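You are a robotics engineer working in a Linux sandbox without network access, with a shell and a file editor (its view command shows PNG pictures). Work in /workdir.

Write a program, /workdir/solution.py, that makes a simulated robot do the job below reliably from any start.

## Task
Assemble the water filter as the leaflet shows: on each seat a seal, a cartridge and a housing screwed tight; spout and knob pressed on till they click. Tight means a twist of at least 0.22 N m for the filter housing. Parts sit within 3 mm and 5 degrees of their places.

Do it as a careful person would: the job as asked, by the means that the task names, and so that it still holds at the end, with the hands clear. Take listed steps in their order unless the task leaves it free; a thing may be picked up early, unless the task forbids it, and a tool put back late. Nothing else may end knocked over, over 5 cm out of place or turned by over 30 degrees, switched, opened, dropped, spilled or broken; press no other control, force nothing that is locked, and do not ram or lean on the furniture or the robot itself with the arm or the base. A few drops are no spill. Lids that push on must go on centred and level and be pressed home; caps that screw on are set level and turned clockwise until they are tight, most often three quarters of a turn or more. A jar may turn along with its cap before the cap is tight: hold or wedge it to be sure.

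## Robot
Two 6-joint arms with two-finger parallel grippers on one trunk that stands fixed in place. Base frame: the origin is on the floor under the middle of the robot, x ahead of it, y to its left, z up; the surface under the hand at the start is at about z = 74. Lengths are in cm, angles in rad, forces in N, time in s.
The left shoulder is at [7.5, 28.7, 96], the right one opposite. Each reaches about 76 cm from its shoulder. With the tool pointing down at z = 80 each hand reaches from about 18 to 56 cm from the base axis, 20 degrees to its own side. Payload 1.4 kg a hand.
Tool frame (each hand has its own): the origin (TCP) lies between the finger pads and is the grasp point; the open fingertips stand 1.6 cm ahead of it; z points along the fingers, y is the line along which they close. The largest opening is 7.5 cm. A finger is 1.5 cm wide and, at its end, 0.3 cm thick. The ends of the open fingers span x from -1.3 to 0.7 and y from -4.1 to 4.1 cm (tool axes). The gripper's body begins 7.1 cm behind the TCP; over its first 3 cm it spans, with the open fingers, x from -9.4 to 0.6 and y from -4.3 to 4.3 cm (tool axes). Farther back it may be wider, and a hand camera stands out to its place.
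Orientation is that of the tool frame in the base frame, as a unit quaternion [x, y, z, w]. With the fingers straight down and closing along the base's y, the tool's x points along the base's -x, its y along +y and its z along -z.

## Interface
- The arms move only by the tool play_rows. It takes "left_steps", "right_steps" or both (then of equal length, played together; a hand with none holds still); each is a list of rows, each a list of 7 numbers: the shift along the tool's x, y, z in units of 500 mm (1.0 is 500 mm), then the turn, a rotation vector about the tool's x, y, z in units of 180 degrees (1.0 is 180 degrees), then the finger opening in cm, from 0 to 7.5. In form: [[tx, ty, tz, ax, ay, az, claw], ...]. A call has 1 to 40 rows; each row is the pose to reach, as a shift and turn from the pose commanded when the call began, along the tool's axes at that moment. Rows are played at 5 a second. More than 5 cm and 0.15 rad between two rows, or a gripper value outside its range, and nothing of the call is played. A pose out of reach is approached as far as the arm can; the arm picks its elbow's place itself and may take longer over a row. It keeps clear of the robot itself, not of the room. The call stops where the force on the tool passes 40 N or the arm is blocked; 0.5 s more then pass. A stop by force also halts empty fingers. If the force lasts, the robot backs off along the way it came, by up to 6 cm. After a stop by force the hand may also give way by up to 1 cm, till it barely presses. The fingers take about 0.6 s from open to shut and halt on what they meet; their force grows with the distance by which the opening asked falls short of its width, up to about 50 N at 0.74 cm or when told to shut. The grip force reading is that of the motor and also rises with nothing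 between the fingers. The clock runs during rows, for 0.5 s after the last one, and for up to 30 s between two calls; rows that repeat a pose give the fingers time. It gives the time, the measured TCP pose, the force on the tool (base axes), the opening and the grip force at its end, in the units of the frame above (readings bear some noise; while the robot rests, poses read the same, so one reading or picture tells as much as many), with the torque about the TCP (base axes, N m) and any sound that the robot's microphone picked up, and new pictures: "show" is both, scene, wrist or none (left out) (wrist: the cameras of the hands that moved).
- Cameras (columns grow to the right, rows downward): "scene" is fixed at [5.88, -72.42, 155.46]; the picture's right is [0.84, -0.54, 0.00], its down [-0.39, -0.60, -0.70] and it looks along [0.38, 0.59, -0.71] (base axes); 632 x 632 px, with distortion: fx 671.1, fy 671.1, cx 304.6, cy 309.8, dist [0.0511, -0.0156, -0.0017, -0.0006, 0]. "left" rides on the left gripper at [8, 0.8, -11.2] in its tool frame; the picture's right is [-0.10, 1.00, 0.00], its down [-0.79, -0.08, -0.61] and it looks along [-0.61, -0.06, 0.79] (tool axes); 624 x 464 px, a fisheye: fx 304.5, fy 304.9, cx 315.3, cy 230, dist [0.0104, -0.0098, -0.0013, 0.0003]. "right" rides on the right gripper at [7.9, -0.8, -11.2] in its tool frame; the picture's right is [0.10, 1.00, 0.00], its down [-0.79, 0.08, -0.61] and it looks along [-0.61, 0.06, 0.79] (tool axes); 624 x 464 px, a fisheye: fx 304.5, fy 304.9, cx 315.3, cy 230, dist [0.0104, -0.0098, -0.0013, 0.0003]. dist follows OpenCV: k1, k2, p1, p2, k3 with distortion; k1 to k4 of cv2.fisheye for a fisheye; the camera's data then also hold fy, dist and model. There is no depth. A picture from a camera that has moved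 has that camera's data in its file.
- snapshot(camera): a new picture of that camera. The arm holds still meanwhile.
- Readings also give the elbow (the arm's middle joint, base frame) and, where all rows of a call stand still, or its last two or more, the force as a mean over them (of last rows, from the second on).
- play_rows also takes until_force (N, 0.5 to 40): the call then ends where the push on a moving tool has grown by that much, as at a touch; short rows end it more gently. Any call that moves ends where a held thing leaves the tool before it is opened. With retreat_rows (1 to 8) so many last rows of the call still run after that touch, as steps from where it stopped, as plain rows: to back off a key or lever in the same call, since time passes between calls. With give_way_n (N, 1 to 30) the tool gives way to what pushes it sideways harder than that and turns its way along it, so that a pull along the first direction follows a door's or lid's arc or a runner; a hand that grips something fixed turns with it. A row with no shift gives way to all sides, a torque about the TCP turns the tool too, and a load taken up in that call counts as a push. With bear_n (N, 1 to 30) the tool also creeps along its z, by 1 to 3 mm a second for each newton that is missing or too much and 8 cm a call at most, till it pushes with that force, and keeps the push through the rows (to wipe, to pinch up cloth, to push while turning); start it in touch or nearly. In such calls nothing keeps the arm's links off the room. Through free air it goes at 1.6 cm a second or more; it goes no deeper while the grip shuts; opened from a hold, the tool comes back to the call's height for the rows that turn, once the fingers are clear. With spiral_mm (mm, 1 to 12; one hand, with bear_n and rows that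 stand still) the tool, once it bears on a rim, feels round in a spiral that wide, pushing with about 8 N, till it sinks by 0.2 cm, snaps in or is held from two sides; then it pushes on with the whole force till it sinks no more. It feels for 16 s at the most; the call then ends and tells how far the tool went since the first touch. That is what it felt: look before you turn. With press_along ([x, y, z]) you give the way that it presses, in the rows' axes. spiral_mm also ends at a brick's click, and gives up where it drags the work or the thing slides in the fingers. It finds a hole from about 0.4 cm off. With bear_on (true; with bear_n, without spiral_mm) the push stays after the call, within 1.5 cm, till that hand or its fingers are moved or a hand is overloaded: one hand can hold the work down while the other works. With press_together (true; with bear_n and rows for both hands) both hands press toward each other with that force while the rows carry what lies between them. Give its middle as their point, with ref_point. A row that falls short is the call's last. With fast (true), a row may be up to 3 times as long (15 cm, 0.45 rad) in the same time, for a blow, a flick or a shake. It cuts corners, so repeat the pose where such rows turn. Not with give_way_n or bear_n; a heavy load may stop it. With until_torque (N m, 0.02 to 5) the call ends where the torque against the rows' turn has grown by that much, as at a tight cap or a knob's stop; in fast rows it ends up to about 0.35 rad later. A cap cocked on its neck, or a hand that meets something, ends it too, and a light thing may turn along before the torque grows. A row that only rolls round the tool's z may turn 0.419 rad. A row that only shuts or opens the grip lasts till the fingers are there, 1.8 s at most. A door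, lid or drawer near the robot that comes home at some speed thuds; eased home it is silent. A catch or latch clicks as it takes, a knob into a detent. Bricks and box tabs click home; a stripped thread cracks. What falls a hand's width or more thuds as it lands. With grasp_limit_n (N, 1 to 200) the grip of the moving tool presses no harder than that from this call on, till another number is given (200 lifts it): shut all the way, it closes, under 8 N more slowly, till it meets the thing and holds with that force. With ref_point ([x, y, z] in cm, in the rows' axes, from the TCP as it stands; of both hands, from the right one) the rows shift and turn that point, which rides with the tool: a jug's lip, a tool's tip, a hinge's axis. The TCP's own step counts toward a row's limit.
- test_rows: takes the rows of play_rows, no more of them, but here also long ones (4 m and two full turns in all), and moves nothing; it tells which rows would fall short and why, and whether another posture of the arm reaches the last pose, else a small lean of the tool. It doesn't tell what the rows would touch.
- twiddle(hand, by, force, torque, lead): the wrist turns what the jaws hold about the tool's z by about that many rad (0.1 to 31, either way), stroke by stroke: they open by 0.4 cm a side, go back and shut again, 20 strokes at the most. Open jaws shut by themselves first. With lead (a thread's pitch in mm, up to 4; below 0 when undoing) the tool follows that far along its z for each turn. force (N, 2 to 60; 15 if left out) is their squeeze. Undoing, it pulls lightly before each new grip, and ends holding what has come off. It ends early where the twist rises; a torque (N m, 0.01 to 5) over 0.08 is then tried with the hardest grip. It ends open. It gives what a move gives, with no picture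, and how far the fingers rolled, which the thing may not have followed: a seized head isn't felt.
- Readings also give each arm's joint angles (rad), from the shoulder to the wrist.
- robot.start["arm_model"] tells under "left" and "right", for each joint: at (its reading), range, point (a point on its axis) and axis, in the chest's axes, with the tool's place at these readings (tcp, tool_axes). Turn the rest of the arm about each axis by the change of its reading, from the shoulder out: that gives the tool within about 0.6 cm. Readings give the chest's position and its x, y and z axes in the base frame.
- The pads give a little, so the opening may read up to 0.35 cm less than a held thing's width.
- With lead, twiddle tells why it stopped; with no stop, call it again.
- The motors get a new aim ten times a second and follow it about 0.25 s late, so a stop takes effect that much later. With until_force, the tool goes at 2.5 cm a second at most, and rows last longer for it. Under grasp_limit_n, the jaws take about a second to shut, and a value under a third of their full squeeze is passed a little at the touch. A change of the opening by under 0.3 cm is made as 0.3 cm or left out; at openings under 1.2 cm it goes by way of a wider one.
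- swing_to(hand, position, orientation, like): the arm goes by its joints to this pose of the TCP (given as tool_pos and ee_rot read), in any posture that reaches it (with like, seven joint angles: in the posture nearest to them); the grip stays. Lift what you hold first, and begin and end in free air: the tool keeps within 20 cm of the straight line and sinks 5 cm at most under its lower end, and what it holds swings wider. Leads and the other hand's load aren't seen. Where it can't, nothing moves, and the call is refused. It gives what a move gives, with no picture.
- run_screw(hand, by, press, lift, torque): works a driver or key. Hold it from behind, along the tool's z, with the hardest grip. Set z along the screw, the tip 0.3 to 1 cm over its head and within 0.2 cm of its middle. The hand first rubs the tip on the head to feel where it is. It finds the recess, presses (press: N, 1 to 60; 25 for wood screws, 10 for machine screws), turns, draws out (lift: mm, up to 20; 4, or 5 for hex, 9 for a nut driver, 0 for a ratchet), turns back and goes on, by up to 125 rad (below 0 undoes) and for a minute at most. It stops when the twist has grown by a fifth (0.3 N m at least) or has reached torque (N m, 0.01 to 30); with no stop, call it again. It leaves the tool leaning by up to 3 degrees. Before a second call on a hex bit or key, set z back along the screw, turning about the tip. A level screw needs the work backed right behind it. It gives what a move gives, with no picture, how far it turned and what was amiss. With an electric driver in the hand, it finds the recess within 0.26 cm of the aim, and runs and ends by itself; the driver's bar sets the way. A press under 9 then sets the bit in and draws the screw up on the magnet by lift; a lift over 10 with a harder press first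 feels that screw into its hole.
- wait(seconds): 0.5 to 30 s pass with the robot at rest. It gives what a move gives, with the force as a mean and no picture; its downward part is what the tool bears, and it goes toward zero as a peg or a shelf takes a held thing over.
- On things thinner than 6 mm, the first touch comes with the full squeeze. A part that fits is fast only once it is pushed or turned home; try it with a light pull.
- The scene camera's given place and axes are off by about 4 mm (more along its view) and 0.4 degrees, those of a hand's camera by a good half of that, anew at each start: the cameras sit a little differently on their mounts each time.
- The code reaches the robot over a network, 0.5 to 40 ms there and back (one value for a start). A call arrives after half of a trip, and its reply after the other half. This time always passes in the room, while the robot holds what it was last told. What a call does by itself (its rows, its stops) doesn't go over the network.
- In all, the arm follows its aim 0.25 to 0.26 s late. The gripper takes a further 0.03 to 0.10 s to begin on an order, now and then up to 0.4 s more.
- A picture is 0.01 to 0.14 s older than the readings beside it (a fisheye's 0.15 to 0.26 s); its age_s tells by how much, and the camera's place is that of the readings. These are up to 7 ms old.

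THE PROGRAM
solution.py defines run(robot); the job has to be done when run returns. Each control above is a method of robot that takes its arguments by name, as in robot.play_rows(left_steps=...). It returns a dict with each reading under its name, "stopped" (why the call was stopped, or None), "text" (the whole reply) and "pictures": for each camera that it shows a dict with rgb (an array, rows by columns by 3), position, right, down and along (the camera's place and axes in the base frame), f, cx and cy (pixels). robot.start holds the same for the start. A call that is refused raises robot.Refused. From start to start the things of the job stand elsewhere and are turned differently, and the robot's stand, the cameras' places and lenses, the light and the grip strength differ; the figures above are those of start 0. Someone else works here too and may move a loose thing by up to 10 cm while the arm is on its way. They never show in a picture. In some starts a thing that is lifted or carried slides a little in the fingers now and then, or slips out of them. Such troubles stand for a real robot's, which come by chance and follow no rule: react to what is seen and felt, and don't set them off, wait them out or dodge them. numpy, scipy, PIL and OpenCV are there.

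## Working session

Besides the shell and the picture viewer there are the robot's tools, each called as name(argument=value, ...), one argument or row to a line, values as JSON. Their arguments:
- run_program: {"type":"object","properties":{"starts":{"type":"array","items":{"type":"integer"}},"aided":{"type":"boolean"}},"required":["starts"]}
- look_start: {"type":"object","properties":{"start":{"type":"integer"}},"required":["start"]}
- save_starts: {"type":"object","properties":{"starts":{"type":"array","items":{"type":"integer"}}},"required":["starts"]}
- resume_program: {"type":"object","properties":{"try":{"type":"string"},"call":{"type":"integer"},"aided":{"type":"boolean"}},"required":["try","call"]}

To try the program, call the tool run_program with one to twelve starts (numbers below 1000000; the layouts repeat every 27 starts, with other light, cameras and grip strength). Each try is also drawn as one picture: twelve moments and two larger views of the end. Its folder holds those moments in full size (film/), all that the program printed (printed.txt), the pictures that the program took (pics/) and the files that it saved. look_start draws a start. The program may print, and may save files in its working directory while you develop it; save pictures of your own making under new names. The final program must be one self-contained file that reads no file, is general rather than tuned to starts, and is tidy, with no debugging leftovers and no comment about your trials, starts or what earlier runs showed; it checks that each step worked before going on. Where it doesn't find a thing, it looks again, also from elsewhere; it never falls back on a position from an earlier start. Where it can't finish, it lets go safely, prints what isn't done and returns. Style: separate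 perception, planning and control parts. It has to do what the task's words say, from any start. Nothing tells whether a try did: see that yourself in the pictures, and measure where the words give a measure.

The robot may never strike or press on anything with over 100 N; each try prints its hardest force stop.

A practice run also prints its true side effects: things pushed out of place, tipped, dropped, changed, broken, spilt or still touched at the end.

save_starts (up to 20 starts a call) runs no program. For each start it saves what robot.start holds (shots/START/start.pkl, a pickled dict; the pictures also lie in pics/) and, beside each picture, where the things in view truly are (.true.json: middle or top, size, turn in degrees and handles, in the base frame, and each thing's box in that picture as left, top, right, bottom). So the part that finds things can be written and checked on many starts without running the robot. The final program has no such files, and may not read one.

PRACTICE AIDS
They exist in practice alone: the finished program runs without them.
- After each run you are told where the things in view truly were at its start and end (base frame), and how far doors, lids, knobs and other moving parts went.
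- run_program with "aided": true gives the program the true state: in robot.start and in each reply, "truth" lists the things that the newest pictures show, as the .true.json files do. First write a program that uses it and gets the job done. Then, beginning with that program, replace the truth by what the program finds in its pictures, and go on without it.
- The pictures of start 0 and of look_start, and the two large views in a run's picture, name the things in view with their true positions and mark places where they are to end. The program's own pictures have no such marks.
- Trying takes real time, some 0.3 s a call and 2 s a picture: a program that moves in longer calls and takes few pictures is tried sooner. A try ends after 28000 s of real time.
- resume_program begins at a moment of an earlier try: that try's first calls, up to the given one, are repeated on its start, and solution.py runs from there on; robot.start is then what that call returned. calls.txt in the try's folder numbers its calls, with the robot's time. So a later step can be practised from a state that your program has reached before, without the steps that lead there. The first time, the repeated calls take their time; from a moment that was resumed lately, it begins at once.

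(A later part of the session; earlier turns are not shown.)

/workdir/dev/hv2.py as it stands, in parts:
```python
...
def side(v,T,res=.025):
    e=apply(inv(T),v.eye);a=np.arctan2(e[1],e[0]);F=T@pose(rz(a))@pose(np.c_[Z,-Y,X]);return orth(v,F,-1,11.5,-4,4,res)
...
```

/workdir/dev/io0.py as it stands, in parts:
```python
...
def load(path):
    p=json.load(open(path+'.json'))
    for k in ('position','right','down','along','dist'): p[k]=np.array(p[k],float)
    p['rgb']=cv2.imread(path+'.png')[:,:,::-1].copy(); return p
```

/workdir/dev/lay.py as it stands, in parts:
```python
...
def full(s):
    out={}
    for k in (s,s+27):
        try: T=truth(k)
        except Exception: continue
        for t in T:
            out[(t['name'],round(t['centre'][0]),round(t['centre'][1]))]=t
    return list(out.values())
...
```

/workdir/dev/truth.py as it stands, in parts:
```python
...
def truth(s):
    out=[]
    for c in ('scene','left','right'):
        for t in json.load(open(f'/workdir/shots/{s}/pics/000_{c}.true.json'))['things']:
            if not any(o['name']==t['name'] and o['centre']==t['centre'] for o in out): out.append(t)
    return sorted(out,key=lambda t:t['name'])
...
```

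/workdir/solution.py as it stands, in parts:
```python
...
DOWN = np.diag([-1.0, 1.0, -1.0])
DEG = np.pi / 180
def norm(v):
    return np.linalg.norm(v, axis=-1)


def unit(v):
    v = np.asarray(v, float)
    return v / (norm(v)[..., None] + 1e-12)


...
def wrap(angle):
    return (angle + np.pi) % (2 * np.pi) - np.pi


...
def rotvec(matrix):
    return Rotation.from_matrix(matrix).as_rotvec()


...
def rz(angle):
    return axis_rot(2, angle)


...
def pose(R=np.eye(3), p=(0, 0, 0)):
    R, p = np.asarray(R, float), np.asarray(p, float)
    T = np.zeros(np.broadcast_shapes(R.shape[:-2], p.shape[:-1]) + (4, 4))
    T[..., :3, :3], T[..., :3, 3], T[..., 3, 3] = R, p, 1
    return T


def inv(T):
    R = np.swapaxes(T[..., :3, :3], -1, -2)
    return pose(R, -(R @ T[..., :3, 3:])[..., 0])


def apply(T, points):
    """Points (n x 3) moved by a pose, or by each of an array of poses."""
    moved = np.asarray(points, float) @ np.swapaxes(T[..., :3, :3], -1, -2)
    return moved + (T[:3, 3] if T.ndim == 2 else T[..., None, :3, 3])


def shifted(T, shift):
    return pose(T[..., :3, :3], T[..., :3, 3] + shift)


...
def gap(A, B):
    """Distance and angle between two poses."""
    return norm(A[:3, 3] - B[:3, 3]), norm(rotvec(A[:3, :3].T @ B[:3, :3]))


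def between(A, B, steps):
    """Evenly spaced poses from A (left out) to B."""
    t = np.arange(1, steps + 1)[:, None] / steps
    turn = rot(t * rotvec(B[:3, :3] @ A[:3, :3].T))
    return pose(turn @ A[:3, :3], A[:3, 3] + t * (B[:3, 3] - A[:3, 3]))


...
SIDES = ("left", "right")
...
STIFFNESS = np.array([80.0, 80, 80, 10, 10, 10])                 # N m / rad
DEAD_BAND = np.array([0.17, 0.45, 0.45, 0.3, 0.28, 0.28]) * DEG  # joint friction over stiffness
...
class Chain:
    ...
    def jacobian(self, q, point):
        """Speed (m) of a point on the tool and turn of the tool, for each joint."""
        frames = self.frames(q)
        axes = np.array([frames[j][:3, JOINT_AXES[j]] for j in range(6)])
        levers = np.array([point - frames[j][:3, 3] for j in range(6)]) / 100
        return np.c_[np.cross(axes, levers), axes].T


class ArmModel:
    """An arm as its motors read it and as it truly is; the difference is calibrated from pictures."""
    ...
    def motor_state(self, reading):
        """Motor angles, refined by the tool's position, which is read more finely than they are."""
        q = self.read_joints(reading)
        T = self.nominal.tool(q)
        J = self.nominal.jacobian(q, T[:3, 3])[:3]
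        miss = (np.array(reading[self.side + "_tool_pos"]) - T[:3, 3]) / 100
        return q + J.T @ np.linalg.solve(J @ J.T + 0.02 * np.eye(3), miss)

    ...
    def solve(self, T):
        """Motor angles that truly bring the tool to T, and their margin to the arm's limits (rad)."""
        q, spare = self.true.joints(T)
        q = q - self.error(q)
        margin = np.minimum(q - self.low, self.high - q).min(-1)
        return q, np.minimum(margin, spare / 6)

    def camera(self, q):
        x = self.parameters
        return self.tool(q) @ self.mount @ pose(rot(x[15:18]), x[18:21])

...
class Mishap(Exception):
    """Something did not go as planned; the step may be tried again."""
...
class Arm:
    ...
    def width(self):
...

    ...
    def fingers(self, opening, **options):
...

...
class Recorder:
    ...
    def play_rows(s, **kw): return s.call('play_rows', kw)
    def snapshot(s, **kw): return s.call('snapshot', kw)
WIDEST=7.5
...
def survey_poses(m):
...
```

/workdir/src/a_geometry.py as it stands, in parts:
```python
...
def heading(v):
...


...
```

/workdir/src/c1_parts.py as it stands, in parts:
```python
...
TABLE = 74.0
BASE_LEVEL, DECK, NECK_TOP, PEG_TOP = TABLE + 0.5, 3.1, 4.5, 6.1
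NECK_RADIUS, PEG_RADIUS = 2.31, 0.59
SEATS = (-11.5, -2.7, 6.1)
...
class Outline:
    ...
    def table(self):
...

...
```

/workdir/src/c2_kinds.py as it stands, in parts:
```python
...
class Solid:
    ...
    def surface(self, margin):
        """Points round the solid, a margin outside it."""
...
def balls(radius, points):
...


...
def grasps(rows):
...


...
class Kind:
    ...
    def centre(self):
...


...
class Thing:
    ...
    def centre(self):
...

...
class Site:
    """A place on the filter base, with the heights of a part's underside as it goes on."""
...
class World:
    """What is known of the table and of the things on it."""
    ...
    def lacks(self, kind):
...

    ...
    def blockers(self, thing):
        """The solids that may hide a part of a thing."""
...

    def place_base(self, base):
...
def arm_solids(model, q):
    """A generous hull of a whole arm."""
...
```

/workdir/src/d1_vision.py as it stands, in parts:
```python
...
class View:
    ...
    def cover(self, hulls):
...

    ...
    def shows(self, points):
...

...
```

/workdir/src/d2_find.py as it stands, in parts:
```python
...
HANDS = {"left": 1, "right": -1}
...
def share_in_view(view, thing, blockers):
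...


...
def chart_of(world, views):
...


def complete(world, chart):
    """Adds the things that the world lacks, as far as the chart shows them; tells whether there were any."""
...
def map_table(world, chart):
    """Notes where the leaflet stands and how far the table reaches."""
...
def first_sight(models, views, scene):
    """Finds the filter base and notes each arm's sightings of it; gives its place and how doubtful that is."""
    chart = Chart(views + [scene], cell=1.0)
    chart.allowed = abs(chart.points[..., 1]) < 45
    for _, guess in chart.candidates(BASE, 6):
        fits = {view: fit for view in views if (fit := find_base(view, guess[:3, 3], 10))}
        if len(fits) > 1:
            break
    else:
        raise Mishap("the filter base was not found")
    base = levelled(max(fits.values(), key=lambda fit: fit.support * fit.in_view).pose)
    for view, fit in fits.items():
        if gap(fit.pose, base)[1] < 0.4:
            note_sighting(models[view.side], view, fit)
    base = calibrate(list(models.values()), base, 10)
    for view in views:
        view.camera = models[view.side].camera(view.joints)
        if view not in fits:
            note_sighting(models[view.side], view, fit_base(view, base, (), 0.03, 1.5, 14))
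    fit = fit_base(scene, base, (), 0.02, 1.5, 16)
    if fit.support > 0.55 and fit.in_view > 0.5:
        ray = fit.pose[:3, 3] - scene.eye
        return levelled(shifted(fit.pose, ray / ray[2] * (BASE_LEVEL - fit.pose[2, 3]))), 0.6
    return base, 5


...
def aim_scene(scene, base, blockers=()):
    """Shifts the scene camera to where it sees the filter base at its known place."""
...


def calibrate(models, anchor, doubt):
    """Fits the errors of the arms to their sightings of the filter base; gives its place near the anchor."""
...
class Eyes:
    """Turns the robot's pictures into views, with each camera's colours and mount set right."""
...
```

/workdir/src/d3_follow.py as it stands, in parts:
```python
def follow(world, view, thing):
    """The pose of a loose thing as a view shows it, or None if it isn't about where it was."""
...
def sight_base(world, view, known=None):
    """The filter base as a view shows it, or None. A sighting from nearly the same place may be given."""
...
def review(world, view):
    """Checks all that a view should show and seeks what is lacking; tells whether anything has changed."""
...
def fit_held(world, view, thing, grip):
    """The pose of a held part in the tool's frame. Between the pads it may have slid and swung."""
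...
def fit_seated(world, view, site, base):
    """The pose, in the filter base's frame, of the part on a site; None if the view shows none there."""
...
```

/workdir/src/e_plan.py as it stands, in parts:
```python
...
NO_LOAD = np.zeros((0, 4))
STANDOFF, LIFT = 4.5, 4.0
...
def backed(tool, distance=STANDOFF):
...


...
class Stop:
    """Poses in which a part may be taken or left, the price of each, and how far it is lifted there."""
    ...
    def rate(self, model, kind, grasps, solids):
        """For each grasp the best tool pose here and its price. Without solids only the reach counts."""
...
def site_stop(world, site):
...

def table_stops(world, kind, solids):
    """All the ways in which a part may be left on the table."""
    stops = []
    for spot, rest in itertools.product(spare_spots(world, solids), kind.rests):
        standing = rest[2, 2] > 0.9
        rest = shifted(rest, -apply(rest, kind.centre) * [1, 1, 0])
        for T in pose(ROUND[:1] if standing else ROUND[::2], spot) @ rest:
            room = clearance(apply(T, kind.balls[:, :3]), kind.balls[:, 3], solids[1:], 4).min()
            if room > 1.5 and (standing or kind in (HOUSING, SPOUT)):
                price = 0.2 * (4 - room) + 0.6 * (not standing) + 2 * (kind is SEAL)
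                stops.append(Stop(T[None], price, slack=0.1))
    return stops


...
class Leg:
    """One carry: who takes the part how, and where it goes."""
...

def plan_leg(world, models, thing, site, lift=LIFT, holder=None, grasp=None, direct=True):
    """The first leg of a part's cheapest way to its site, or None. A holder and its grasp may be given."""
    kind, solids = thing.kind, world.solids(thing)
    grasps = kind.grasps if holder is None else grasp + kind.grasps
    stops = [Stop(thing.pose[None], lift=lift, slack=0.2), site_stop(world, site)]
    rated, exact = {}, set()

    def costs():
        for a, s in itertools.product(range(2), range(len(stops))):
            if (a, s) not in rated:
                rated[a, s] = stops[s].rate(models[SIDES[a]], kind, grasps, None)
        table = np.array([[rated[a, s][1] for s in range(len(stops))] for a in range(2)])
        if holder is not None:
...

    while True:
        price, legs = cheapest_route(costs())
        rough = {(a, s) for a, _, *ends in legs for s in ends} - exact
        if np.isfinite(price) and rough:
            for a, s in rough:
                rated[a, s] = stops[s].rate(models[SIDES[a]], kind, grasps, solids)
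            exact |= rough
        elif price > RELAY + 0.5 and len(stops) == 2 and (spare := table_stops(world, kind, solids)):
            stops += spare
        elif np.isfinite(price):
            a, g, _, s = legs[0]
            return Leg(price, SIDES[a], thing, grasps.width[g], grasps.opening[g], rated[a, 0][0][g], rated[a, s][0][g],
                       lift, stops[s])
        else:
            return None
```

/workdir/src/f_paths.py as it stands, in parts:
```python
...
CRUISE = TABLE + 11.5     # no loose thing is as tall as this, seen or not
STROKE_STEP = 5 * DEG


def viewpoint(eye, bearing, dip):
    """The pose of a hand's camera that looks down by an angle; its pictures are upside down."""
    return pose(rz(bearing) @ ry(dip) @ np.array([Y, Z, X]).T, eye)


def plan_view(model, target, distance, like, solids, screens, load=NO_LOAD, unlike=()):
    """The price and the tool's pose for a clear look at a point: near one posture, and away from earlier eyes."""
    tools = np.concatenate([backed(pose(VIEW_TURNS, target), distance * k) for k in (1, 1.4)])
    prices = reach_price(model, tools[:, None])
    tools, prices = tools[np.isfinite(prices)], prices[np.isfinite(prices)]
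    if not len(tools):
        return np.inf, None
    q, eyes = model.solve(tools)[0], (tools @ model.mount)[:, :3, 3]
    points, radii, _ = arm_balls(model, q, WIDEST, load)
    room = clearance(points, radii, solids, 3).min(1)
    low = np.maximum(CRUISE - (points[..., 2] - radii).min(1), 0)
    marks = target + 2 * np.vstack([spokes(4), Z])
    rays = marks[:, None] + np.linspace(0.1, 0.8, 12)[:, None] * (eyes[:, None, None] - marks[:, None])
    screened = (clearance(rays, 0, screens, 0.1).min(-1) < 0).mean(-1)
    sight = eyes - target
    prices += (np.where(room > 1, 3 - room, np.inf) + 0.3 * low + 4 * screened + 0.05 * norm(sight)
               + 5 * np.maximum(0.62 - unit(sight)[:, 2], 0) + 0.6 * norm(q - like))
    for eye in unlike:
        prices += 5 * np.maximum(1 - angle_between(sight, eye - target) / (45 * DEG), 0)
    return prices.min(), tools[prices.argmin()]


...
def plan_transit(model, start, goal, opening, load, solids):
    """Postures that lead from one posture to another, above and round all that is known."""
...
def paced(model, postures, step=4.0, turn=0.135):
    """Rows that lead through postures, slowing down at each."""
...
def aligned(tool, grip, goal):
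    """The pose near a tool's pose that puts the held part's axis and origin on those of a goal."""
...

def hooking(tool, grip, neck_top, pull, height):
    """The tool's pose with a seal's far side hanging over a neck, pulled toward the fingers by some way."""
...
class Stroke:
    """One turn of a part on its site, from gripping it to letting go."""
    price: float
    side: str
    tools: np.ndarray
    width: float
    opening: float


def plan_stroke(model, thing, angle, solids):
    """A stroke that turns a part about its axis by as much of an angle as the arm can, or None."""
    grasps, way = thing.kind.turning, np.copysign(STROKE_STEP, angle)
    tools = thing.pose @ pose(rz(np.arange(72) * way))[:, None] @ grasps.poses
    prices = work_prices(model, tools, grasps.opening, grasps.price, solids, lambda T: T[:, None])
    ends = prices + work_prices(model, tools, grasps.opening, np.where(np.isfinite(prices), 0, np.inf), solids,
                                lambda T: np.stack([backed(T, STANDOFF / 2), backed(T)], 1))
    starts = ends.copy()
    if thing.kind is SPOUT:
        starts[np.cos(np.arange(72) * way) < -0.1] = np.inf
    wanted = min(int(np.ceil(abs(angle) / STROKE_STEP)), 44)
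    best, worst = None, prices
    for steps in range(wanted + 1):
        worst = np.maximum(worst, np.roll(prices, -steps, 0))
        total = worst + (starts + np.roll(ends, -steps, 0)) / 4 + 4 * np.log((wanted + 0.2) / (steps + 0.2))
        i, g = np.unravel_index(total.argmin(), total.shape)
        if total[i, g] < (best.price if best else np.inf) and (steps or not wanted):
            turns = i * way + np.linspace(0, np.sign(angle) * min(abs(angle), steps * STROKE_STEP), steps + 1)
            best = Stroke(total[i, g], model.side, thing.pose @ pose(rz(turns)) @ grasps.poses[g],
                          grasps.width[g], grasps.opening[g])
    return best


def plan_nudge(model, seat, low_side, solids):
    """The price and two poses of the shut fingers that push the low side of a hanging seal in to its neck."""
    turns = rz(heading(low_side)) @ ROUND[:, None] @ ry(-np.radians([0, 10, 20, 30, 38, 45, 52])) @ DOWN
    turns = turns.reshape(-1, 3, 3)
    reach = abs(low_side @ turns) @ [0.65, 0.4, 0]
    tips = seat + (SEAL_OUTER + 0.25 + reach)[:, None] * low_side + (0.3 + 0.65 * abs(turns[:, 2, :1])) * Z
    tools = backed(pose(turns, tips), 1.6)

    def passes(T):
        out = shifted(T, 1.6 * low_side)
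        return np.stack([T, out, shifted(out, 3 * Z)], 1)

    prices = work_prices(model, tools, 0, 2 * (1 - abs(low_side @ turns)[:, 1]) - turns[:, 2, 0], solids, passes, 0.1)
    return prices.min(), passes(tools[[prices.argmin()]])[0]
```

```bash
cd /workdir; cat > src/h_control.py <<'E'


# ======================================================================================
# Control: the motions of one arm
# ======================================================================================

class Arm:
    """Moves an arm by its joint angles. Poses are true ones, as far as the arm's model knows them."""

    SHAKE = 2.2 * DEAD_BAND * [1, 1, -1, 1, 1, 1]

    def __init__(self, robot, side):
        self.robot, self.side, self.reading = robot, side, robot.start
        self.model = ArmModel(robot.start, side)
        self.aim, self.opening = self.joints, WIDEST
        self.load, self.grip = None, None       # the thing in the hand, and its pose in the tool's frame
        self.held_width, self.open_width = None, None
        self.clicks = 0

    @property
    def joints(self):
        return self.model.motor_state(self.reading)

    @property
    def tool(self):
        return self.model.tool(self.joints)

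    @property
    def command(self):
        return self.model.tool(self.aim)

    @property
    def holds(self):
        return abs(self.reading[self.side + "_opening"] - self.held_width) < 0.3

    @property
    def twist(self):
        """The torque about the upright with which the work resists a clockwise turn (N m)."""
        return self.reading[self.side + "_ft_torque"][2]

    @property
    def load_balls(self):
        if self.load is None:
            return NO_LOAD
        return np.c_[apply(self.grip, self.load.kind.balls[:, :3]), self.load.kind.balls[:, 3]]

    @property
    def grasp(self):
        return grasps([(inv(self.grip), self.held_width, self.open_width, 0.0)])

    def play(self, path, opening=None, may_stop=False, show="none", **options):
        """Plays a list of postures and tells why that ended early, if it may and did."""
        self.opening = self.opening if opening is None else float(opening)
        for first in range(0, len(path), 40):
            part = np.array(path[first:first + 40])
            moves = inv(self.model.nominal.tool(self.aim)) @ self.model.nominal.tool(part)
            rows = np.c_[moves[:, :3, 3] / 50, rotvec(moves[:, :3, :3]) / np.pi, np.full(len(part), self.opening)]
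            try:
                self.reading = self.robot.play_rows(**{self.side + "_steps": rows.tolist()}, **options,
                                                    show=show if first + 40 >= len(path) else "none")
            except self.robot.Refused as refusal:
                raise Mishap(f"a move was refused: {refusal}") from None
            self.clicks += any(sound in str(self.reading.get("heard")) for sound in ("snap", "click"))
            stop = self.reading["stopped"] or ("out of reach" if "out of reach" in self.reading["text"] else None)
            self.aim = self.joints if stop else part[-1]
            if stop and not may_stop:
                raise Mishap(f"the {self.side} arm stopped: {stop}")
            if stop:
                return stop
        return None

    def line(self, *tools, step=2.0):
        """The postures that lead straight from pose to pose."""
        poses = []
        for a, b in itertools.pairwise((self.command,) + tools):
            distance, angle = gap(a, b)
            poses += list(between(a, b, int(max(distance / step, angle / 0.1)) + 1))
        path, margin = self.model.solve(np.array(poses))
        if margin.min() < min(self.model.solve(self.command)[1], 0) - 0.02:
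            raise Mishap(f"a pose is beyond the {self.side} arm's reach")
        return list(path)

    def shaken(self, path):
        """A path followed by a fading shake, which frees the joints from their friction."""
        end = path[-1] if path else self.aim
        return path + [end + self.SHAKE * (1 - i / 6) * (-1) ** i for i in range(6)] + [end, end]

    def settle(self, path, **options):
        """Comes to rest in free air, exactly at the end of a path."""
        self.play(self.shaken(path), **options)
        self.aim = self.joints

    def reach(self, *tools, step=1.2, **options):
        """Goes straight through poses and makes sure that nothing kept the hand from the last."""
        self.play(self.shaken(self.line(*tools, step=step)), **options)
        if gap(self.tool, tools[-1])[0] > 0.9:
            raise Mishap(f"something is in the way of the {self.side} hand")
        self.aim = self.joints

    def shut(self, width, squeeze):
        """Grips something of a known width."""
        self.held_width, self.open_width = width, self.opening
        self.play([self.aim] * 2, 0, grasp_limit_n=squeeze)
        if not self.holds:
            raise Mishap(f"the {self.side} hand missed its grip")

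    def release(self):
        """Takes the strain off what is gripped and opens the fingers."""
        if abs(self.joints - self.aim).max() > 1.5 * DEG:
            self.play(paced(self.model, [self.aim, self.joints]), may_stop=True)
        self.play([self.aim] * 2, self.open_width, may_stop=True)
        self.load = None

    def withdraw(self, tool):
        """Goes straight to a pose to get clear, as far as the arm's reach allows."""
        path, margin = self.model.solve(between(self.command, tool, int(gap(self.command, tool)[0] / 1.5) + 2))
        path = list(path[:max(np.cumprod(margin > -0.02).sum(), 1)])
        self.play(path + path[-1:], may_stop=True)

    def press(self, force, point):
        """Builds up a force on a point and takes it back at once."""
        q, model = self.joints, self.model
        lever = model.nominal.tool(q)[:3, 3] + point - model.tool(q)[:3, 3]
        push = model.nominal.jacobian(q, lever)[:3].T @ force / STIFFNESS
        ramp = paced(model, [self.aim, q + push], 1.8, 0.06)
        if len(ramp) > 19:
            ramp = paced(model, [self.aim, q + push], 3.5, 0.12)
        self.play(ramp + ramp[::-1] + [q], may_stop=True)


# ======================================================================================
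# Control: travelling and looking
# ======================================================================================

class Rig:
    """The two arms and the cameras. One arm works at a time, while the other waits at its side."""

    def __init__(self, robot):
        self.robot, self.world = robot, World()
        self.arms = {side: Arm(robot, side) for side in SIDES}
        self.models = {side: arm.model for side, arm in self.arms.items()}
        self.eyes = Eyes(robot.start, self.models)

    def mate(self, arm):
        return next(other for other in self.arms.values() if other is not arm)

    def obstacles(self, arm):
        mate = self.mate(arm)
        return self.world.solids(arm.load) + arm_solids(mate.model, mate.joints)

    def route(self, arm, tool):
        goal, margin = arm.model.solve(tool)
        if margin < -0.02:
            raise Mishap(f"a pose is beyond the {arm.side} arm's reach")
        return paced(arm.model, plan_transit(arm.model, arm.aim, goal, arm.opening or arm.held_width,
                                             arm.load_balls, self.obstacles(arm)))

    def park(self, arm):
        if gap(arm.tool, parking(arm.side))[0] > 3:
            arm.play(self.route(arm, parking(arm.side)))

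    def travel(self, arm, tool, opening=None):
        """Takes a hand to a pose, sets its fingers there and gives its camera's view."""
        self.park(self.mate(arm))
        path = self.route(arm, tool)
        if opening is not None and opening != arm.opening:
            arm.play(path)
            path = []
        arm.settle(path, opening=opening, show="wrist")
        return self.look(arm)

    def look(self, arm):
        """The view in an arm's latest picture. A part in the hand is measured in it, and masked."""
        view = self.eyes.view(arm.side, arm.reading["pictures"][arm.side], arm.reading)
        if arm.load:
            if not arm.holds:
                raise Mishap(f"the {arm.load.kind.name} has slipped from the hand")
            arm.grip = fit_held(self.world, view, arm.load, arm.grip)
            arm.load.pose = view.tool @ arm.grip
            view.cover([solid.surface(0.15) for solid in arm.load.solids])
        return view

    def views(self, arm, target, subject=None, like=None, opening=None, distance=12.0):
        """Views of a point from up to three places, with the arm near the tool pose `like`."""
        self.park(self.mate(arm))
        posture = arm.aim if like is None else arm.model.solve(like)[0]
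        screens = [solid for thing in self.world.all(LOOSE, FITTED) if thing not in (subject, self.world.base)
                   for solid in thing.solids]
        eyes = []
        for _ in range(3):
            price, tool = plan_view(arm.model, target, distance, posture, self.obstacles(arm), screens,
                                    arm.load_balls, eyes)
            if not np.isfinite(price):
                raise Mishap(f"the {arm.side} hand finds no place to look from")
            view = self.travel(arm, tool, opening)
            eyes.append(view.eye)
            yield view

    def tour(self, shift=(0, 0, 0)):
        """Views of the whole table from both hands and, last, from the scene camera."""
        views = []
        for arm in self.arms.values():
            views += [self.travel(arm, tool, WIDEST) for tool in survey_poses(arm.model, shift)]
        self.park(arm)
        picture = self.robot.snapshot(camera="scene")["pictures"]["scene"]
        return views + [self.eyes.view("scene", picture, arm.reading)]

    def survey(self):
        """Finds the filter base, calibrates the arms on it and charts the table."""
        start = self.robot.start
        views = [self.eyes.view(side, start["pictures"][side], start) for side in SIDES]
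        for shift in SURVEY_SHIFTS:
            *more, scene = self.tour(shift)
            views += more
            if sight := first_sight(self.models, views, scene):
                break
        else:
            raise Mishap("the filter base was not found")
        self.world.place_base(calibrate(list(self.models.values()), *sight))
        aim_scene(scene, self.world.base.pose)
        for view in views:
            view.camera = self.models[view.side].camera(view.joints)
        chart = chart_of(self.world, views + [scene])
        complete(self.world, chart)
        map_table(self.world, chart)

    def search(self, kind):
        """Looks for things of a kind round where they were last, then over the whole table."""
        world, known = self.world, len(self.world.all(LOOSE, kind=kind))
        for thing in world.all(LOST, kind=kind):
            arm = self.arms[SIDES[int(thing.centre[1] < 0)]]
            for view in itertools.islice(self.views(arm, thing.centre, distance=20), 2):
                review(world, view)
                if len(world.all(LOOSE, kind=kind)) > known:
                    return
        for shift in SURVEY_SHIFTS[::-1]:
            views = self.tour(shift)
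            aim_scene(views[-1], world.base.pose, world.blockers(world.base))
            complete(world, chart_of(world, views))
            if len(world.all(LOOSE, kind=kind)) > known:
                return
E
cat > src/i_skills.py <<'E'


# ======================================================================================
# Control: handling the parts
# ======================================================================================

SEATED = 0.55                       # a part that stands no higher than this over its rest is on its site
RETRY_SHIFTS = 0.25 * np.array([0 * X, X, -X, Y, -Y])
TIGHT = 0.5                         # N m: over twice what is asked, and half of what drags the base along
PRESS_FORCES = (22, 28, 34)


def take_hold(arm, tool, width, squeeze):
    """Goes in from before a part and grips it; comes out again if that fails."""
    arm.open_width = arm.opening
    try:
        arm.reach(backed(tool, STANDOFF - 1), tool)
        arm.shut(width, squeeze)
    except Mishap:
        let_go(arm)
        raise


def let_go(arm):
    arm.release()
    arm.withdraw(backed(arm.command))


def pick_up(rig, leg, view):
    """Takes a part that a view has just shown, after a last look from close by."""
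    arm, thing, world = rig.arms[leg.side], leg.thing, rig.world
    grasp = inv(thing.pose) @ leg.take
    seen = follow(world, view, thing)
    thing.pose = thing.pose if seen is None else seen
    view = rig.travel(arm, backed(thing.pose @ grasp))
    near = follow(world, view, thing)
    if near is None and (seen is None or share_in_view(view, thing, world.blockers(thing)) > 0.4):
        thing.state = LOST
        raise Mishap(f"the {thing.kind.name} is not where it was")
    if near is not None:
        before, thing.pose = thing.centre, near
        if norm(thing.centre - before) > 1.5:
            raise Mishap(f"the {thing.kind.name} has moved")
    take_hold(arm, thing.pose @ grasp, leg.width, thing.kind.squeeze)
    arm.load, arm.grip, thing.state = thing, inv(grasp), HELD
    arm.settle(arm.line(shifted(arm.command, leg.lift * Z), step=1.2), show="wrist")
    rig.look(arm)


def set_down(rig, arm, leg):
    """Leaves the held part on the table."""
    thing, place = arm.load, leg.leave @ arm.grip
    rig.travel(arm, shifted(leg.leave, LIFT * Z))
    tool = place @ inv(arm.grip)
    arm.play(arm.shaken(arm.line(shifted(tool, 1.5 * Z), shifted(tool, -0.35 * Z), step=0.7)))
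    thing.pose, thing.state = place, LOOSE
    let_go(arm)


def base_nearby(rig, arm, base):
    """The filter base as the hand sees it from close by; an earlier sighting where too little of it shows."""
    view = rig.look(arm)
    seen = sight_base(rig.world, view, base)
    if seen is None and share_in_view(view, rig.world.base, rig.world.blockers(rig.world.base)) < 0.4:
        return base
    if seen is None or gap(seen, base)[0] > 1.2:
        raise Mishap("the filter base has moved")
    return seen


def steer(rig, arm, base, goal):
    """Brings the held part by sight to a goal that is given for a pose of the base; gives that pose."""
    for _ in range(3):
        arm.reach(goal(base), show="wrist")
        base = base_nearby(rig, arm, base)
        if norm((arm.tool @ arm.grip - goal(base) @ arm.grip)[:3, 3]) < 0.22:
            break
    return base


def hook_seal(rig, arm, leg, base):
    """Hooks the held seal's far side over its neck and draws it in, so that it can drop."""
    def goal(pull, height, base):
        return hooking(leg.leave, arm.grip, leg.stop.site.pose(base, NECK_TOP), pull, height)

    rig.travel(arm, goal(-0.4, 2.4, base))
    base = steer(rig, arm, base_nearby(rig, arm, base), partial(goal, -0.4, 0.35))
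    arm.play(arm.shaken(arm.line(goal(0.3, 0.03, base), step=0.2)))


def insert(rig, arm, leg, base):
    """Lowers the held part over its peg or neck till it rests."""
    site = leg.stop.site

    def goal(height, base):
        return aligned(leg.leave, arm.grip, site.pose(base, height))

    rig.travel(arm, goal(site.entry + 1.5, base))
    base, above = base_nearby(rig, arm, base), site.entry + 0.5
    if site.kind is HOUSING:
        arm.reach(goal(above, base), goal(site.entry - 1.5, base))
        above = site.rest + 1.1
    for shift in RETRY_SHIFTS:
        base = steer(rig, arm, base, partial(goal, above))
        ends = [shifted(goal(height, base), shift) for height in (above - 0.2, site.rest - 0.3)]
        arm.play(arm.shaken(arm.line(*ends, step=0.4)), show="wrist")
        rig.look(arm)
        if (inv(base) @ arm.load.pose)[2, 3] < site.rest + SEATED:
            return
    raise Mishap(f"the {site.kind.name} does not go on")


def put_on(rig, arm, leg, base):
    """Leaves the held part on its site."""
    site, thing = leg.stop.site, arm.load
    try:
        (hook_seal if site.kind is SEAL else insert)(rig, arm, leg, base)
    except Mishap:
        rise = site.entry + 2 - (inv(base) @ arm.tool @ arm.grip)[2, 3]
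        if rise > 0 and arm.holds:
            arm.withdraw(shifted(arm.tool, rise * Z))
        raise
    turn = heading((inv(base) @ thing.pose)[:3, 0])
    thing.pose = site.pose(rig.world.base.pose, site.rest) @ pose(rz(turn))
    thing.state, site.thing = FITTED, thing
    let_go(arm)


def inspect(rig, arm, site, like=None, opening=None):
    """The pose of a site's part in the frame of the filter base, and that of the base as the hand sees it."""
    world, thing = rig.world, site.thing
    for view in rig.views(arm, thing.centre, thing, like, opening, distance=10):
        base = sight_base(world, view)
        if base is not None and (seated := fit_seated(world, view, site, base)) is not None:
            return seated, base
    thing.state, site.thing = LOST, None
    raise Mishap(f"the {thing.kind.name} is not on its site")


def take_back(rig, site, seated):
    """Counts a site's part as loose again."""
    thing, site.thing = site.thing, None
    thing.pose, thing.state = rig.world.base.pose @ seated, LOOSE
    raise Mishap(f"the {thing.kind.name} sits badly")


def confirm_seated(rig, arm, site, like=None, opening=None):
    """Makes sure that a part is down on its site, and notes how it is turned there."""
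    seated, base = inspect(rig, arm, site, like, opening)
    if seated[2, 3] > site.rest + SEATED + 0.15 * (site.kind is HOUSING):
        take_back(rig, site, seated)
    site.thing.pose = site.pose(rig.world.base.pose, seated[2, 3]) @ pose(rz(heading(seated[:3, 0])))
    return base


def settle_seal(rig, arm, site):
    """Sees to it that a seal lies flat round its neck; one that hangs is nudged till it drops."""
    for nudges in itertools.count():
        seated, base = inspect(rig, arm, site, opening=0 if nudges else None)
        offset, tilt = (seated[:3, 3] - site.spot) * [1, 1, 0], seated[:3, 2] * [1, 1, 0]
        if seated[2, 3] < site.rest + 0.3 and norm(offset) < 0.3 and norm(tilt) < 5 * DEG:
            return
        if nudges == 4:
            take_back(rig, site, seated)
        if arm.opening > 0:
            continue
        low_side = unit(base[:3, :3] @ (offset + 2 * tilt) * [1, 1, 0])
        price, (pushed, before, above) = plan_nudge(arm.model, site.pose(base, DECK)[:3, 3], low_side,
                                                    rig.world.solids(site.thing))
        if not np.isfinite(price):
            take_back(rig, site, seated)
        rig.travel(arm, above)
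        arm.reach(before)
        arm.play(arm.shaken(arm.line(pushed, step=0.3)))
        arm.withdraw(shifted(arm.command, 4 * Z))


def best_stroke(rig, thing, angle):
    strokes = [plan_stroke(model, thing, angle, rig.world.solids(thing)) for model in rig.models.values()]
    if not any(strokes):
        raise Mishap(f"neither hand can get at the {thing.kind.name}")
    return min(filter(None, strokes), key=lambda stroke: stroke.price)


def begin_stroke(rig, stroke, base, squeeze):
    """Grips a part on its site at the start of a stroke; gives the stroke's postures and the base's pose."""
    arm, tools = rig.arms[stroke.side], inv(rig.world.base.pose) @ stroke.tools
    rig.travel(arm, backed(base @ tools[0]))
    base = base_nearby(rig, arm, base)
    take_hold(arm, base @ tools[0], stroke.width, squeeze)
    return list(arm.model.solve(base @ tools)[0]), base


def turn_once(arm, path):
    """Turns the gripped housing through a stroke or till it is tight; gives the rest of the stroke."""
    stop = arm.play(path[1:] + path[-1:], may_stop=True, until_torque=0.3)
    if stop and "torque" not in stop:
        raise Mishap(f"the {arm.side} arm stopped: {stop}")
    rest = path[1 + np.argmin(norm(path - arm.joints)):] if stop else []
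    while rest and arm.twist < TIGHT:
        arm.play([rest.pop(0)] * 2)
    return rest


def screw_tight(rig, arm, site):
    """Turns a housing clockwise, stroke by stroke, till it is down on its seal and tight."""
    thing = site.thing
    stroke = best_stroke(rig, thing, -2 * np.pi)
    arm, squeeze = rig.arms[stroke.side], 30
    base = confirm_seated(rig, arm, site, stroke.tools[0], stroke.opening)
    path, _ = begin_stroke(rig, stroke, base, squeeze)
    try:
        for _ in range(int(9 * np.pi / stroke.angle) + 2):
            done = len(path) - len(turn_once(arm, path))
            if arm.twist >= TIGHT:
                break
            squeeze = min(squeeze + 4 * (arm.twist > 0.3), 42)
            arm.release()
            arm.settle(path[:done - 1][::-1])
            arm.shut(stroke.width, squeeze)
        else:
            raise Mishap("the housing does not get tight")
    finally:
        let_go(arm)
    if inspect(rig, arm, site)[0][2, 3] > HOUSING_HOME + 0.3:
        raise Mishap("the housing binds before it is home")


def press_home(rig, arm, site):
    """Presses the knob or the spout on till it clicks; the spout is swung to its place before that."""
    thing = site.thing
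    for _ in range(8):
        stroke = best_stroke(rig, thing, swivel(rig.world, thing))
        arm = rig.arms[stroke.side]
        base = confirm_seated(rig, arm, site, stroke.tools[0], stroke.opening)
        angle = swivel(rig.world, thing)
        stroke = plan_stroke(arm.model, thing, angle, rig.world.solids(thing))
        if stroke is None or stroke.opening != arm.opening:
            continue
        path, base = begin_stroke(rig, stroke, base, 200)
        clicks = arm.clicks
        try:
            if angle:
                arm.play(arm.shaken(path[1:]))
                thing.pose = stroke.tools[-1] @ inv(stroke.tools[0]) @ thing.pose
            if abs(angle) < 12 * DEG and abs(swivel(rig.world, thing)) < 2 * DEG:
                for force in PRESS_FORCES:
                    arm.press(-force * base[:3, 2], site.pose(base, site.rest + 1)[:3, 3])
                    if arm.clicks > clicks:
                        return
                raise Mishap(f"the {thing.kind.name} does not click")
        finally:
            let_go(arm)
    raise Mishap(f"the {thing.kind.name} does not come round to its place")
E
cat > src/j_task.py <<'E'


# ======================================================================================
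# The task
# ======================================================================================

ATTEMPTS = 7
FINISHES = {SEAL: settle_seal, HOUSING: screw_tight, KNOB: press_home, SPOUT: press_home}


def choose_leg(rig, site):
    """The best way to bring any loose part of the right kind to a site."""
    world = rig.world
    for searched in (False, True):
        legs = [plan_leg(world, rig.models, thing, site) for thing in world.all(LOOSE, kind=site.kind)]
        if any(legs):
            return min(filter(None, legs), key=lambda leg: leg.price)
        if not searched and world.lacks(site.kind):
            rig.search(site.kind)
    raise Mishap(f"no {site.kind.name} was found within reach")


def fetch(rig, site):
    """Takes a part for a site in hand, after checking from above that all is still in its place."""
    leg = choose_leg(rig, site)
    for _ in range(4):
        arm, place = rig.arms[leg.side], leg.thing.centre
        view = next(rig.views(arm, place, leg.thing, backed(leg.take), leg.opening))
        if review(rig.world, view):
            leg = choose_leg(rig, site)
        if leg.side == arm.side and leg.opening == arm.opening and norm(leg.thing.centre - place) < 4:
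            return pick_up(rig, leg, view)
    raise Mishap(f"the {site.kind.name} is not where it was")


def deliver(rig, arm, site, direct):
    """Takes the held part to its site, or to a place on the table where it can be taken in a better way."""
    world, thing = rig.world, arm.load
    for _ in range(4):
        leg = site and plan_leg(world, rig.models, thing, site, arm.side, arm.grasp, direct)
        leg = leg or plan_rest(world, arm.model, thing, arm.grasp)
        grip, goal = arm.grip, leg.leave @ arm.grip
        for view in rig.views(arm, goal[:3, 3], like=leg.leave):
            changed = review(world, view)
            base = sight_base(world, view) if leg.stop.site else world.base.pose
            if base is not None:
                break
        else:
            raise Mishap("the filter base is not in sight")
        distance, angle = gap(grip, arm.grip)
        if not changed and distance < 0.6 and angle < 8 * DEG:
            leg.leave = goal @ inv(arm.grip)
            return put_on(rig, arm, leg, base) if leg.stop.site else set_down(rig, arm, leg)
    raise Mishap("things do not stay in their places")


def holder(rig):
    """The arm that holds a part, if any. A part that has slipped out is noted as lost."""
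    for arm in rig.arms.values():
        if arm.load and arm.holds:
            return arm
        if arm.load:
            arm.load.pose = arm.tool @ arm.grip
            arm.load.pose[2, 3], arm.load.state = TABLE, LOST
            arm.load = None
    return None


def fit(rig, site):
    """Fits one part and tells whether that worked."""
    failures = 0
    for attempt in range(ATTEMPTS):
        try:
            for _ in range(4):
                if site.thing is None:
                    if not holder(rig):
                        fetch(rig, site)
                        failures = 0
                    deliver(rig, holder(rig), site, direct=failures < 2)
            if site.thing is None:
                raise Mishap(f"the {site.kind.name} finds no way to its site")
            FINISHES.get(site.kind, confirm_seated)(rig, rig.busy, site)
            return True
        except Mishap as mishap:
            print(f"{site.name}, attempt {attempt + 1}: {mishap}")
            failures += 1
    return False


def empty_hands(rig):
    for _ in range(3):
        try:
            if arm := holder(rig):
                deliver(rig, arm, None, direct=False)
        except Mishap as mishap:
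            print(f"setting a part aside: {mishap}")


def farthest_first(world, sites):
    """Sites in such an order that no part is carried over those that have been fitted."""
    places = [thing.centre for thing in world.all(LOOSE) if any(thing.kind is site.kind for site in sites)]
    source = np.mean(places, 0) if places else world.base.centre
    return sorted(sites, key=lambda site: -norm(site.pose(world.base.pose, 0)[:3, 3] - source))


def assemble(rig, sites, done):
    """Follows the leaflet. The middle housing goes first, while there is room to turn it."""
    seals, cartridges, housings = sites[:3], sites[3:6], sites[6:9]
    for step in (seals, cartridges, housings[1:2], housings[::2], sites[9:10], sites[10:]):
        for site in farthest_first(rig.world, step):
            inside = [other for other in seals + cartridges if site in housings and (other.spot == site.spot).all()]
            if done.issuperset(inside) and fit(rig, site):
                done.add(site)
            empty_hands(rig)


def run(robot):
    rig, sites, done = Rig(robot), [Site(*row) for row in SITES], set()
    try:
        rig.survey()
        assemble(rig, sites, done)
        for arm in rig.arms.values():
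            rig.park(arm)
    except Mishap as mishap:
        print(f"stopped: {mishap}")
    missing = [site.name for site in sites if site not in done]
    print("Not done: " + ", ".join(missing) if missing else "The water filter is assembled.")
E
python3 - <<'E'
import re
def sub(f,a,b):
    s=open(f).read();assert s.count(a)==1,(f,a,s.count(a));open(f,'w').write(s.replace(a,b))
sub('src/h_control.py','''        self.eyes = Eyes(robot.start, self.models)

''','''        self.eyes = Eyes(robot.start, self.models)

    @property
    def busy(self):
        """The arm that moved last."""
        return max(self.arms.values(), key=lambda arm: arm.reading["time"])

''')
sub('src/h_control.py','''        self.park(arm)
        picture = self.robot.snapshot(camera="scene")["pictures"]["scene"]
        return views + [self.eyes.view("scene", picture, arm.reading)]''','''        self.park(self.busy)
        picture = self.robot.snapshot(camera="scene")["pictures"]["scene"]
        return views + [self.eyes.view("scene", picture, self.busy.reading)]''')
sub('src/h_control.py','''        return paced(arm.model, plan_transit(arm.model, arm.aim, goal, arm.opening or arm.held_width,
                                             arm.load_balls, self.obstacles(arm)))''','''        opening = arm.held_width if arm.load else arm.opening
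        return paced(arm.model, plan_transit(arm.model, arm.aim, goal, opening, arm.load_balls, self.obstacles(arm)))''')
sub('src/d2_find.py','''gives its place and how doubtful that is."""''','''gives its place and the doubt in it, or None."""''')
sub('src/d2_find.py','''        raise Mishap("the filter base was not found")''','''        return None''')
sub('src/c1_parts.py','''NECK_RADIUS, PEG_RADIUS = 2.31, 0.59''','''NECK_RADIUS, PEG_RADIUS, HOUSING_HOME = 2.31, 0.59, 3.6''')
sub('src/f_paths.py','''    tools: np.ndarray
    width: float''','''    angle: float
    tools: np.ndarray
    width: float''')
sub('src/f_paths.py','''            turns = i * way + np.linspace(0, np.sign(angle) * min(abs(angle), steps * STROKE_STEP), steps + 1)
            best = Stroke(total[i, g], model.side, thing.pose @ pose(rz(turns)) @ grasps.poses[g],''','''            size = min(abs(angle), steps * STROKE_STEP)
            turns = i * way + np.linspace(0, np.sign(angle) * size, int(np.ceil(size / 0.125)) + 1)
            best = Stroke(total[i, g], model.side, size, thing.pose @ pose(rz(turns)) @ grasps.poses[g],''')
sub('src/f_paths.py','''def plan_nudge(''','''def swivel(world, thing):
    """The turn that points a part along the filter base, by way of the side that is away from the robot."""
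    return 0.0 if thing.kind.round else heading(world.base.pose[:3, 0]) - heading(thing.pose[:3, 0])


def plan_nudge(''')
sub('src/f_paths.py','''STROKE_STEP = 5 * DEG

''','''STROKE_STEP = 5 * DEG
SURVEY = (((24, 12, 110), 5, 34), ((39, 16, 102), -8, 30), ((42, 44, 104), -62, 38), ((22, 38, 110), -12, 44))
SURVEY_SHIFTS = ((0, 0, 0), (-2, -5, 3))

''')
sub('src/f_paths.py','''def plan_view(''','''def survey_poses(model, shift):
    """Tool poses from which a hand's camera sees the table; SURVEY lists the left one's eye, bearing and dip."""
    hand = HANDS[model.side]
    return [viewpoint(np.add(eye, shift) * [1, hand, 1], hand * bearing * DEG, dip * DEG) @ inv(model.mount)
            for eye, bearing, dip in SURVEY]


def parking(side):
    return pose(DOWN, [25, 45 * HANDS[side], 98])


def plan_view(''')
sub('src/e_plan.py','''def plan_leg(world, models, thing, site, lift=LIFT, holder=None, grasp=None, direct=True):''','''def plan_leg(world, models, thing, site, holder=None, grasp=None, direct=True):''')
sub('src/e_plan.py','''    stops = [Stop(thing.pose[None], lift=lift, slack=0.2), site_stop(world, site)]''','''    goal = site_stop(world, site)
    lift = goal.lift + 1 if norm((thing.pose - site.pose(world.base.pose, 0))[:2, 3]) < 2 else LIFT
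    stops = [Stop(thing.pose[None], lift=lift, slack=0.2), goal]''')
sub('src/e_plan.py','''def table_stops(world, kind, solids):
    """All the ways in which a part may be left on the table."""''','''def table_stops(world, kind, solids, may_lie):
    """All the ways in which a part may be left on the table."""''')
sub('src/e_plan.py','''(standing or kind in (HOUSING, SPOUT))''','''(standing or may_lie)''')
sub('src/e_plan.py','''(spare := table_stops(world, kind, solids))''','''(spare := table_stops(world, kind, solids, kind in (HOUSING, SPOUT)))''')
open('src/e_plan.py','a').write('''

def plan_rest(world, model, thing, grasp):
    """The leg that takes a held part to the best free place on the table."""
    solids, legs = world.solids(thing), []
    for stop in table_stops(world, thing.kind, solids, may_lie=True):
        (tool,), (price,) = stop.rate(model, thing.kind, grasp, solids)
        legs.append(Leg(price, model.side, thing, grasp.width[0], grasp.opening[0], None, tool, LIFT, stop))
    if not any(np.isfinite(leg.price) for leg in legs):
        raise Mishap(f"there is no place to leave the {thing.kind.name}")
    return min(legs, key=lambda leg: leg.price)
''')
E
cat > build.sh <<'E'
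# sh build.sh [dev]: concatenates the sources; "dev" appends the recorder
cat src/*.py > solution.py
if [ "$1" = dev ]; then cat dev/wrap.py >> solution.py; fi
python3 -m pyflakes solution.py 2>/dev/null; wc solution.py
E
python3 -c "import pyflakes; print('pf')"; python3 --version; cat dev/lay.py dev/truth.py; sed -n '/def draw(/,$p' dev/an2.py
```

```text
Python 3.13.15
import sys; sys.path.insert(0,'/workdir/dev')
from truth import *
import numpy as np
def full(s):
    out={}
    for k in (s,s+27):
        try: T=truth(k)
        except Exception: continue
        for t in T:
            out[(t['name'],round(t['centre'][0]),round(t['centre'][1]))]=t
    return list(out.values())
if __name__=='__main__':
  for s in range(27):
    T=full(s);g=lambda n:[t for t in T if n in t['name']]
    f=lambda t,y=0:'%.0f,%.0f'%tuple(t['centre'][:2])+('/%.0f'%t['yaw'] if y else '')
    print(s,'B',*[f(t,1) for t in g('filter base')],'R',*[f(t,1) for t in g('rest')],'C',*[f(t)+('!' if t['tilt']>5 else '') for t in g('cartridge')],'K',*[f(t)+('!' if t['tilt']>5 else '') for t in g('knob')],'H',*[f(t,1)+('U' if t['tilt']!=90 else '') for t in g('housing')],'S',*[f(t,1)+'t%d z%.0f'%(t['tilt'],t['centre'][2]) for t in g('swivel')],'P',*[f(t) for t in g('holder')])
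import json,glob,pickle,numpy as np
def truth(s):
    out=[]
    for c in ('scene','left','right'):
        for t in json.load(open(f'/workdir/shots/{s}/pics/000_{c}.true.json'))['things']:
            if not any(o['name']==t['name'] and o['centre']==t['centre'] for o in out): out.append(t)
    return sorted(out,key=lambda t:t['name'])
def start(s): return pickle.load(open(f'/workdir/shots/{s}/start.pkl','rb'))
if __name__=='__main__':
    names={}
    for s in range(40):
        for t in truth(s): names.setdefault(t['name'],[]).append((s,t))
    for n,l in names.items():
        print(n, set(tuple(t['size']) for s,t in l), set(tuple(t['foot_top_z']) for s,t in l), set(t['tilt'] for s,t in l))
        print('   ',' '.join(f"{s}:({t['centre'][0]:.0f},{t['centre'][1]:.0f},{t['yaw']:.0f})" for s,t in l if s<30))
    for s in range(40):
        p=start(s)['pictures']; print(s,p['scene']['position'],p['scene']['along'],p['scene']['f'],p['scene']['rgb'].shape,p['left']['f'],p['left']['rgb'].shape,p['left']['model'],start(s)['left_tool_pos'],start(s)['right_tool_pos'])
def draw(v,outs,c,span,n=380,up=Z,mask=True):
    d=np.array(c)-v.eye;L=norm(d);d=d/L;r=unit(np.cross(d,up));u=np.cross(d,r)
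    g=(np.arange(n)-(n-1)/2)/n*span;uv=v.project(np.array(c)+g[None,:,None]*r+g[:,None,None]*u).astype(np.float32)
    I=cv2.remap(v.rgb,uv,None,cv2.INTER_CUBIC);I=np.clip((I/255)**.8*255,0,255).astype(np.uint8)[:,:,::-1].copy()
    if mask: I[cv2.remap(v.free,uv,None,cv2.INTER_NEAREST)==0,1]+=40
    for o in outs:
        P=(o.points if hasattr(o,'points') else o)-v.eye;P=P/(P@d)[:,None]*L
        for x,y in zip(P@r,P@u): cv2.circle(I,(int((x/span*n+(n-1)/2)*8),int((y/span*n+(n-1)/2)*8)),9,(0,255,0),-1,cv2.LINE_AA,3)
    return I
def grid(ims,cols,out='/workdir/v/a.png'):
    ims=list(ims)
    while len(ims)%cols: ims.append(ims[0]*0)
    cv2.imwrite(out,np.vstack([np.hstack(ims[i:i+cols]) for i in range(0,len(ims),cols)]))
def ol(f,T,v): return f(apply(inv(T),v.eye)).moved(T)
def orth(v,T,x0,x1,y0,y1,res):
    A,B=np.meshgrid(np.arange(x0,x1,res),np.arange(y1,y0,-res));P=apply(T,np.stack([A,B,0*A],-1))
    I=cv2.remap(v.rgb,v.project(P).astype(np.float32),None,cv2.INTER_CUBIC)[:,:,::-1].copy()
    for x in range(int(x0),int(x1)+1):
        for y in range(int(y0),int(y1)+1): cv2.circle(I,(int((x-x0)/res),int((y1-y)/res)),2 if x%5==0 and y%5==0 else 1,(255,255,0),-1)
    return I
def drawfit(v,f,T,c,span,n=330,up=Z,w=3):
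    o=ol(f,T,v);vis,found,pl=v.find_edges(o,w);rays=o.points-v.eye;nn=unit(np.cross(o.tangents,rays));d=-dot(pl,rays)/dot(pl,nn);P=o.points+nn*d[:,None]
    I=draw(v,[o.points[vis]],c,span,n,up);J=draw(v,[P[vis&found]],c,span,n,up);K=draw(v,[],c,span,n,up)
    m=(J!=K).any(2);I[m]=(0,0,255);return ITraceback (most recent call last):
  File "<string>", line 1, in <module>
    import pyflakes; print('pf')
    ^^^^^^^^^^^^^^^
ModuleNotFoundError: No module named 'pyflakes'
```

```bash
cd /workdir; df -h . | tail -1; ls runs/025_start3 runs/025_start3/pics | head -60 | tr '\n' ' '; head -c 600 runs/025_start3/calls.txt; du -sh runs; python3 - <<E
import sys;sys.path.insert(0,'dev')
from truth import *
print(truth(3)[0]);print([t for t in truth(3) if 'base' in t['name']])
E
```

```text
/dev/vda        252G  3.5G   78G   5% /
runs/025_start3: c000_left.png c000_right.png c000_scene.png c002_left.png c003_left.png c004_left.png c005_left.png c007_right.png c008_right.png c009_right.png c010_right.png c012_scene.png calls.pkl calls.txt film film.png out.txt pics printed.txt solution.py  runs/025_start3/pics: 000_left.json 000_left.png 000_right.json 000_right.png 000_scene.json 000_scene.png 002_left.json 002_left.png 004_left.json 004_left.png 005_left.json 005_left.png 007_left.json 007_left.png 010_right.json 010_right.png 011_right.json 011_right.png 013_right.json 013_right.png 014_right.json 014_right.png 017_scene.json 017_scene.png 1 4.2 s play_rows
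2 7.1 s play_rows
3 10.4 s play_rows
4 14.4 s play_rows
5 18.1 s play_rows
6 21.0 s play_rows
7 25.1 s play_rows
8 28.5 s play_rows
9 32.4 s play_rows
10 36.1 s play_rows
11 39.1 s play_rows
12 39.1 s snapshot
741M	runs
{'name': 'black carbon cartridge', 'centre': [40.0, 29.4, 77.8], 'size': [3.8, 3.8, 7.5], 'yaw': -156.0, 'tilt': 0, 'foot_top_z': [74.0, 81.5], 'box': [125, 392, 139, 414]}
[{'name': 'water filter base', 'centre': [65.3, -1.1, 77.3], 'size': [35.0, 11.0, 6.7], 'yaw': 98.0, 'tilt': 0, 'foot_top_z': [74.0, 80.7], 'box': [191, 198, 378, 297]}]
```

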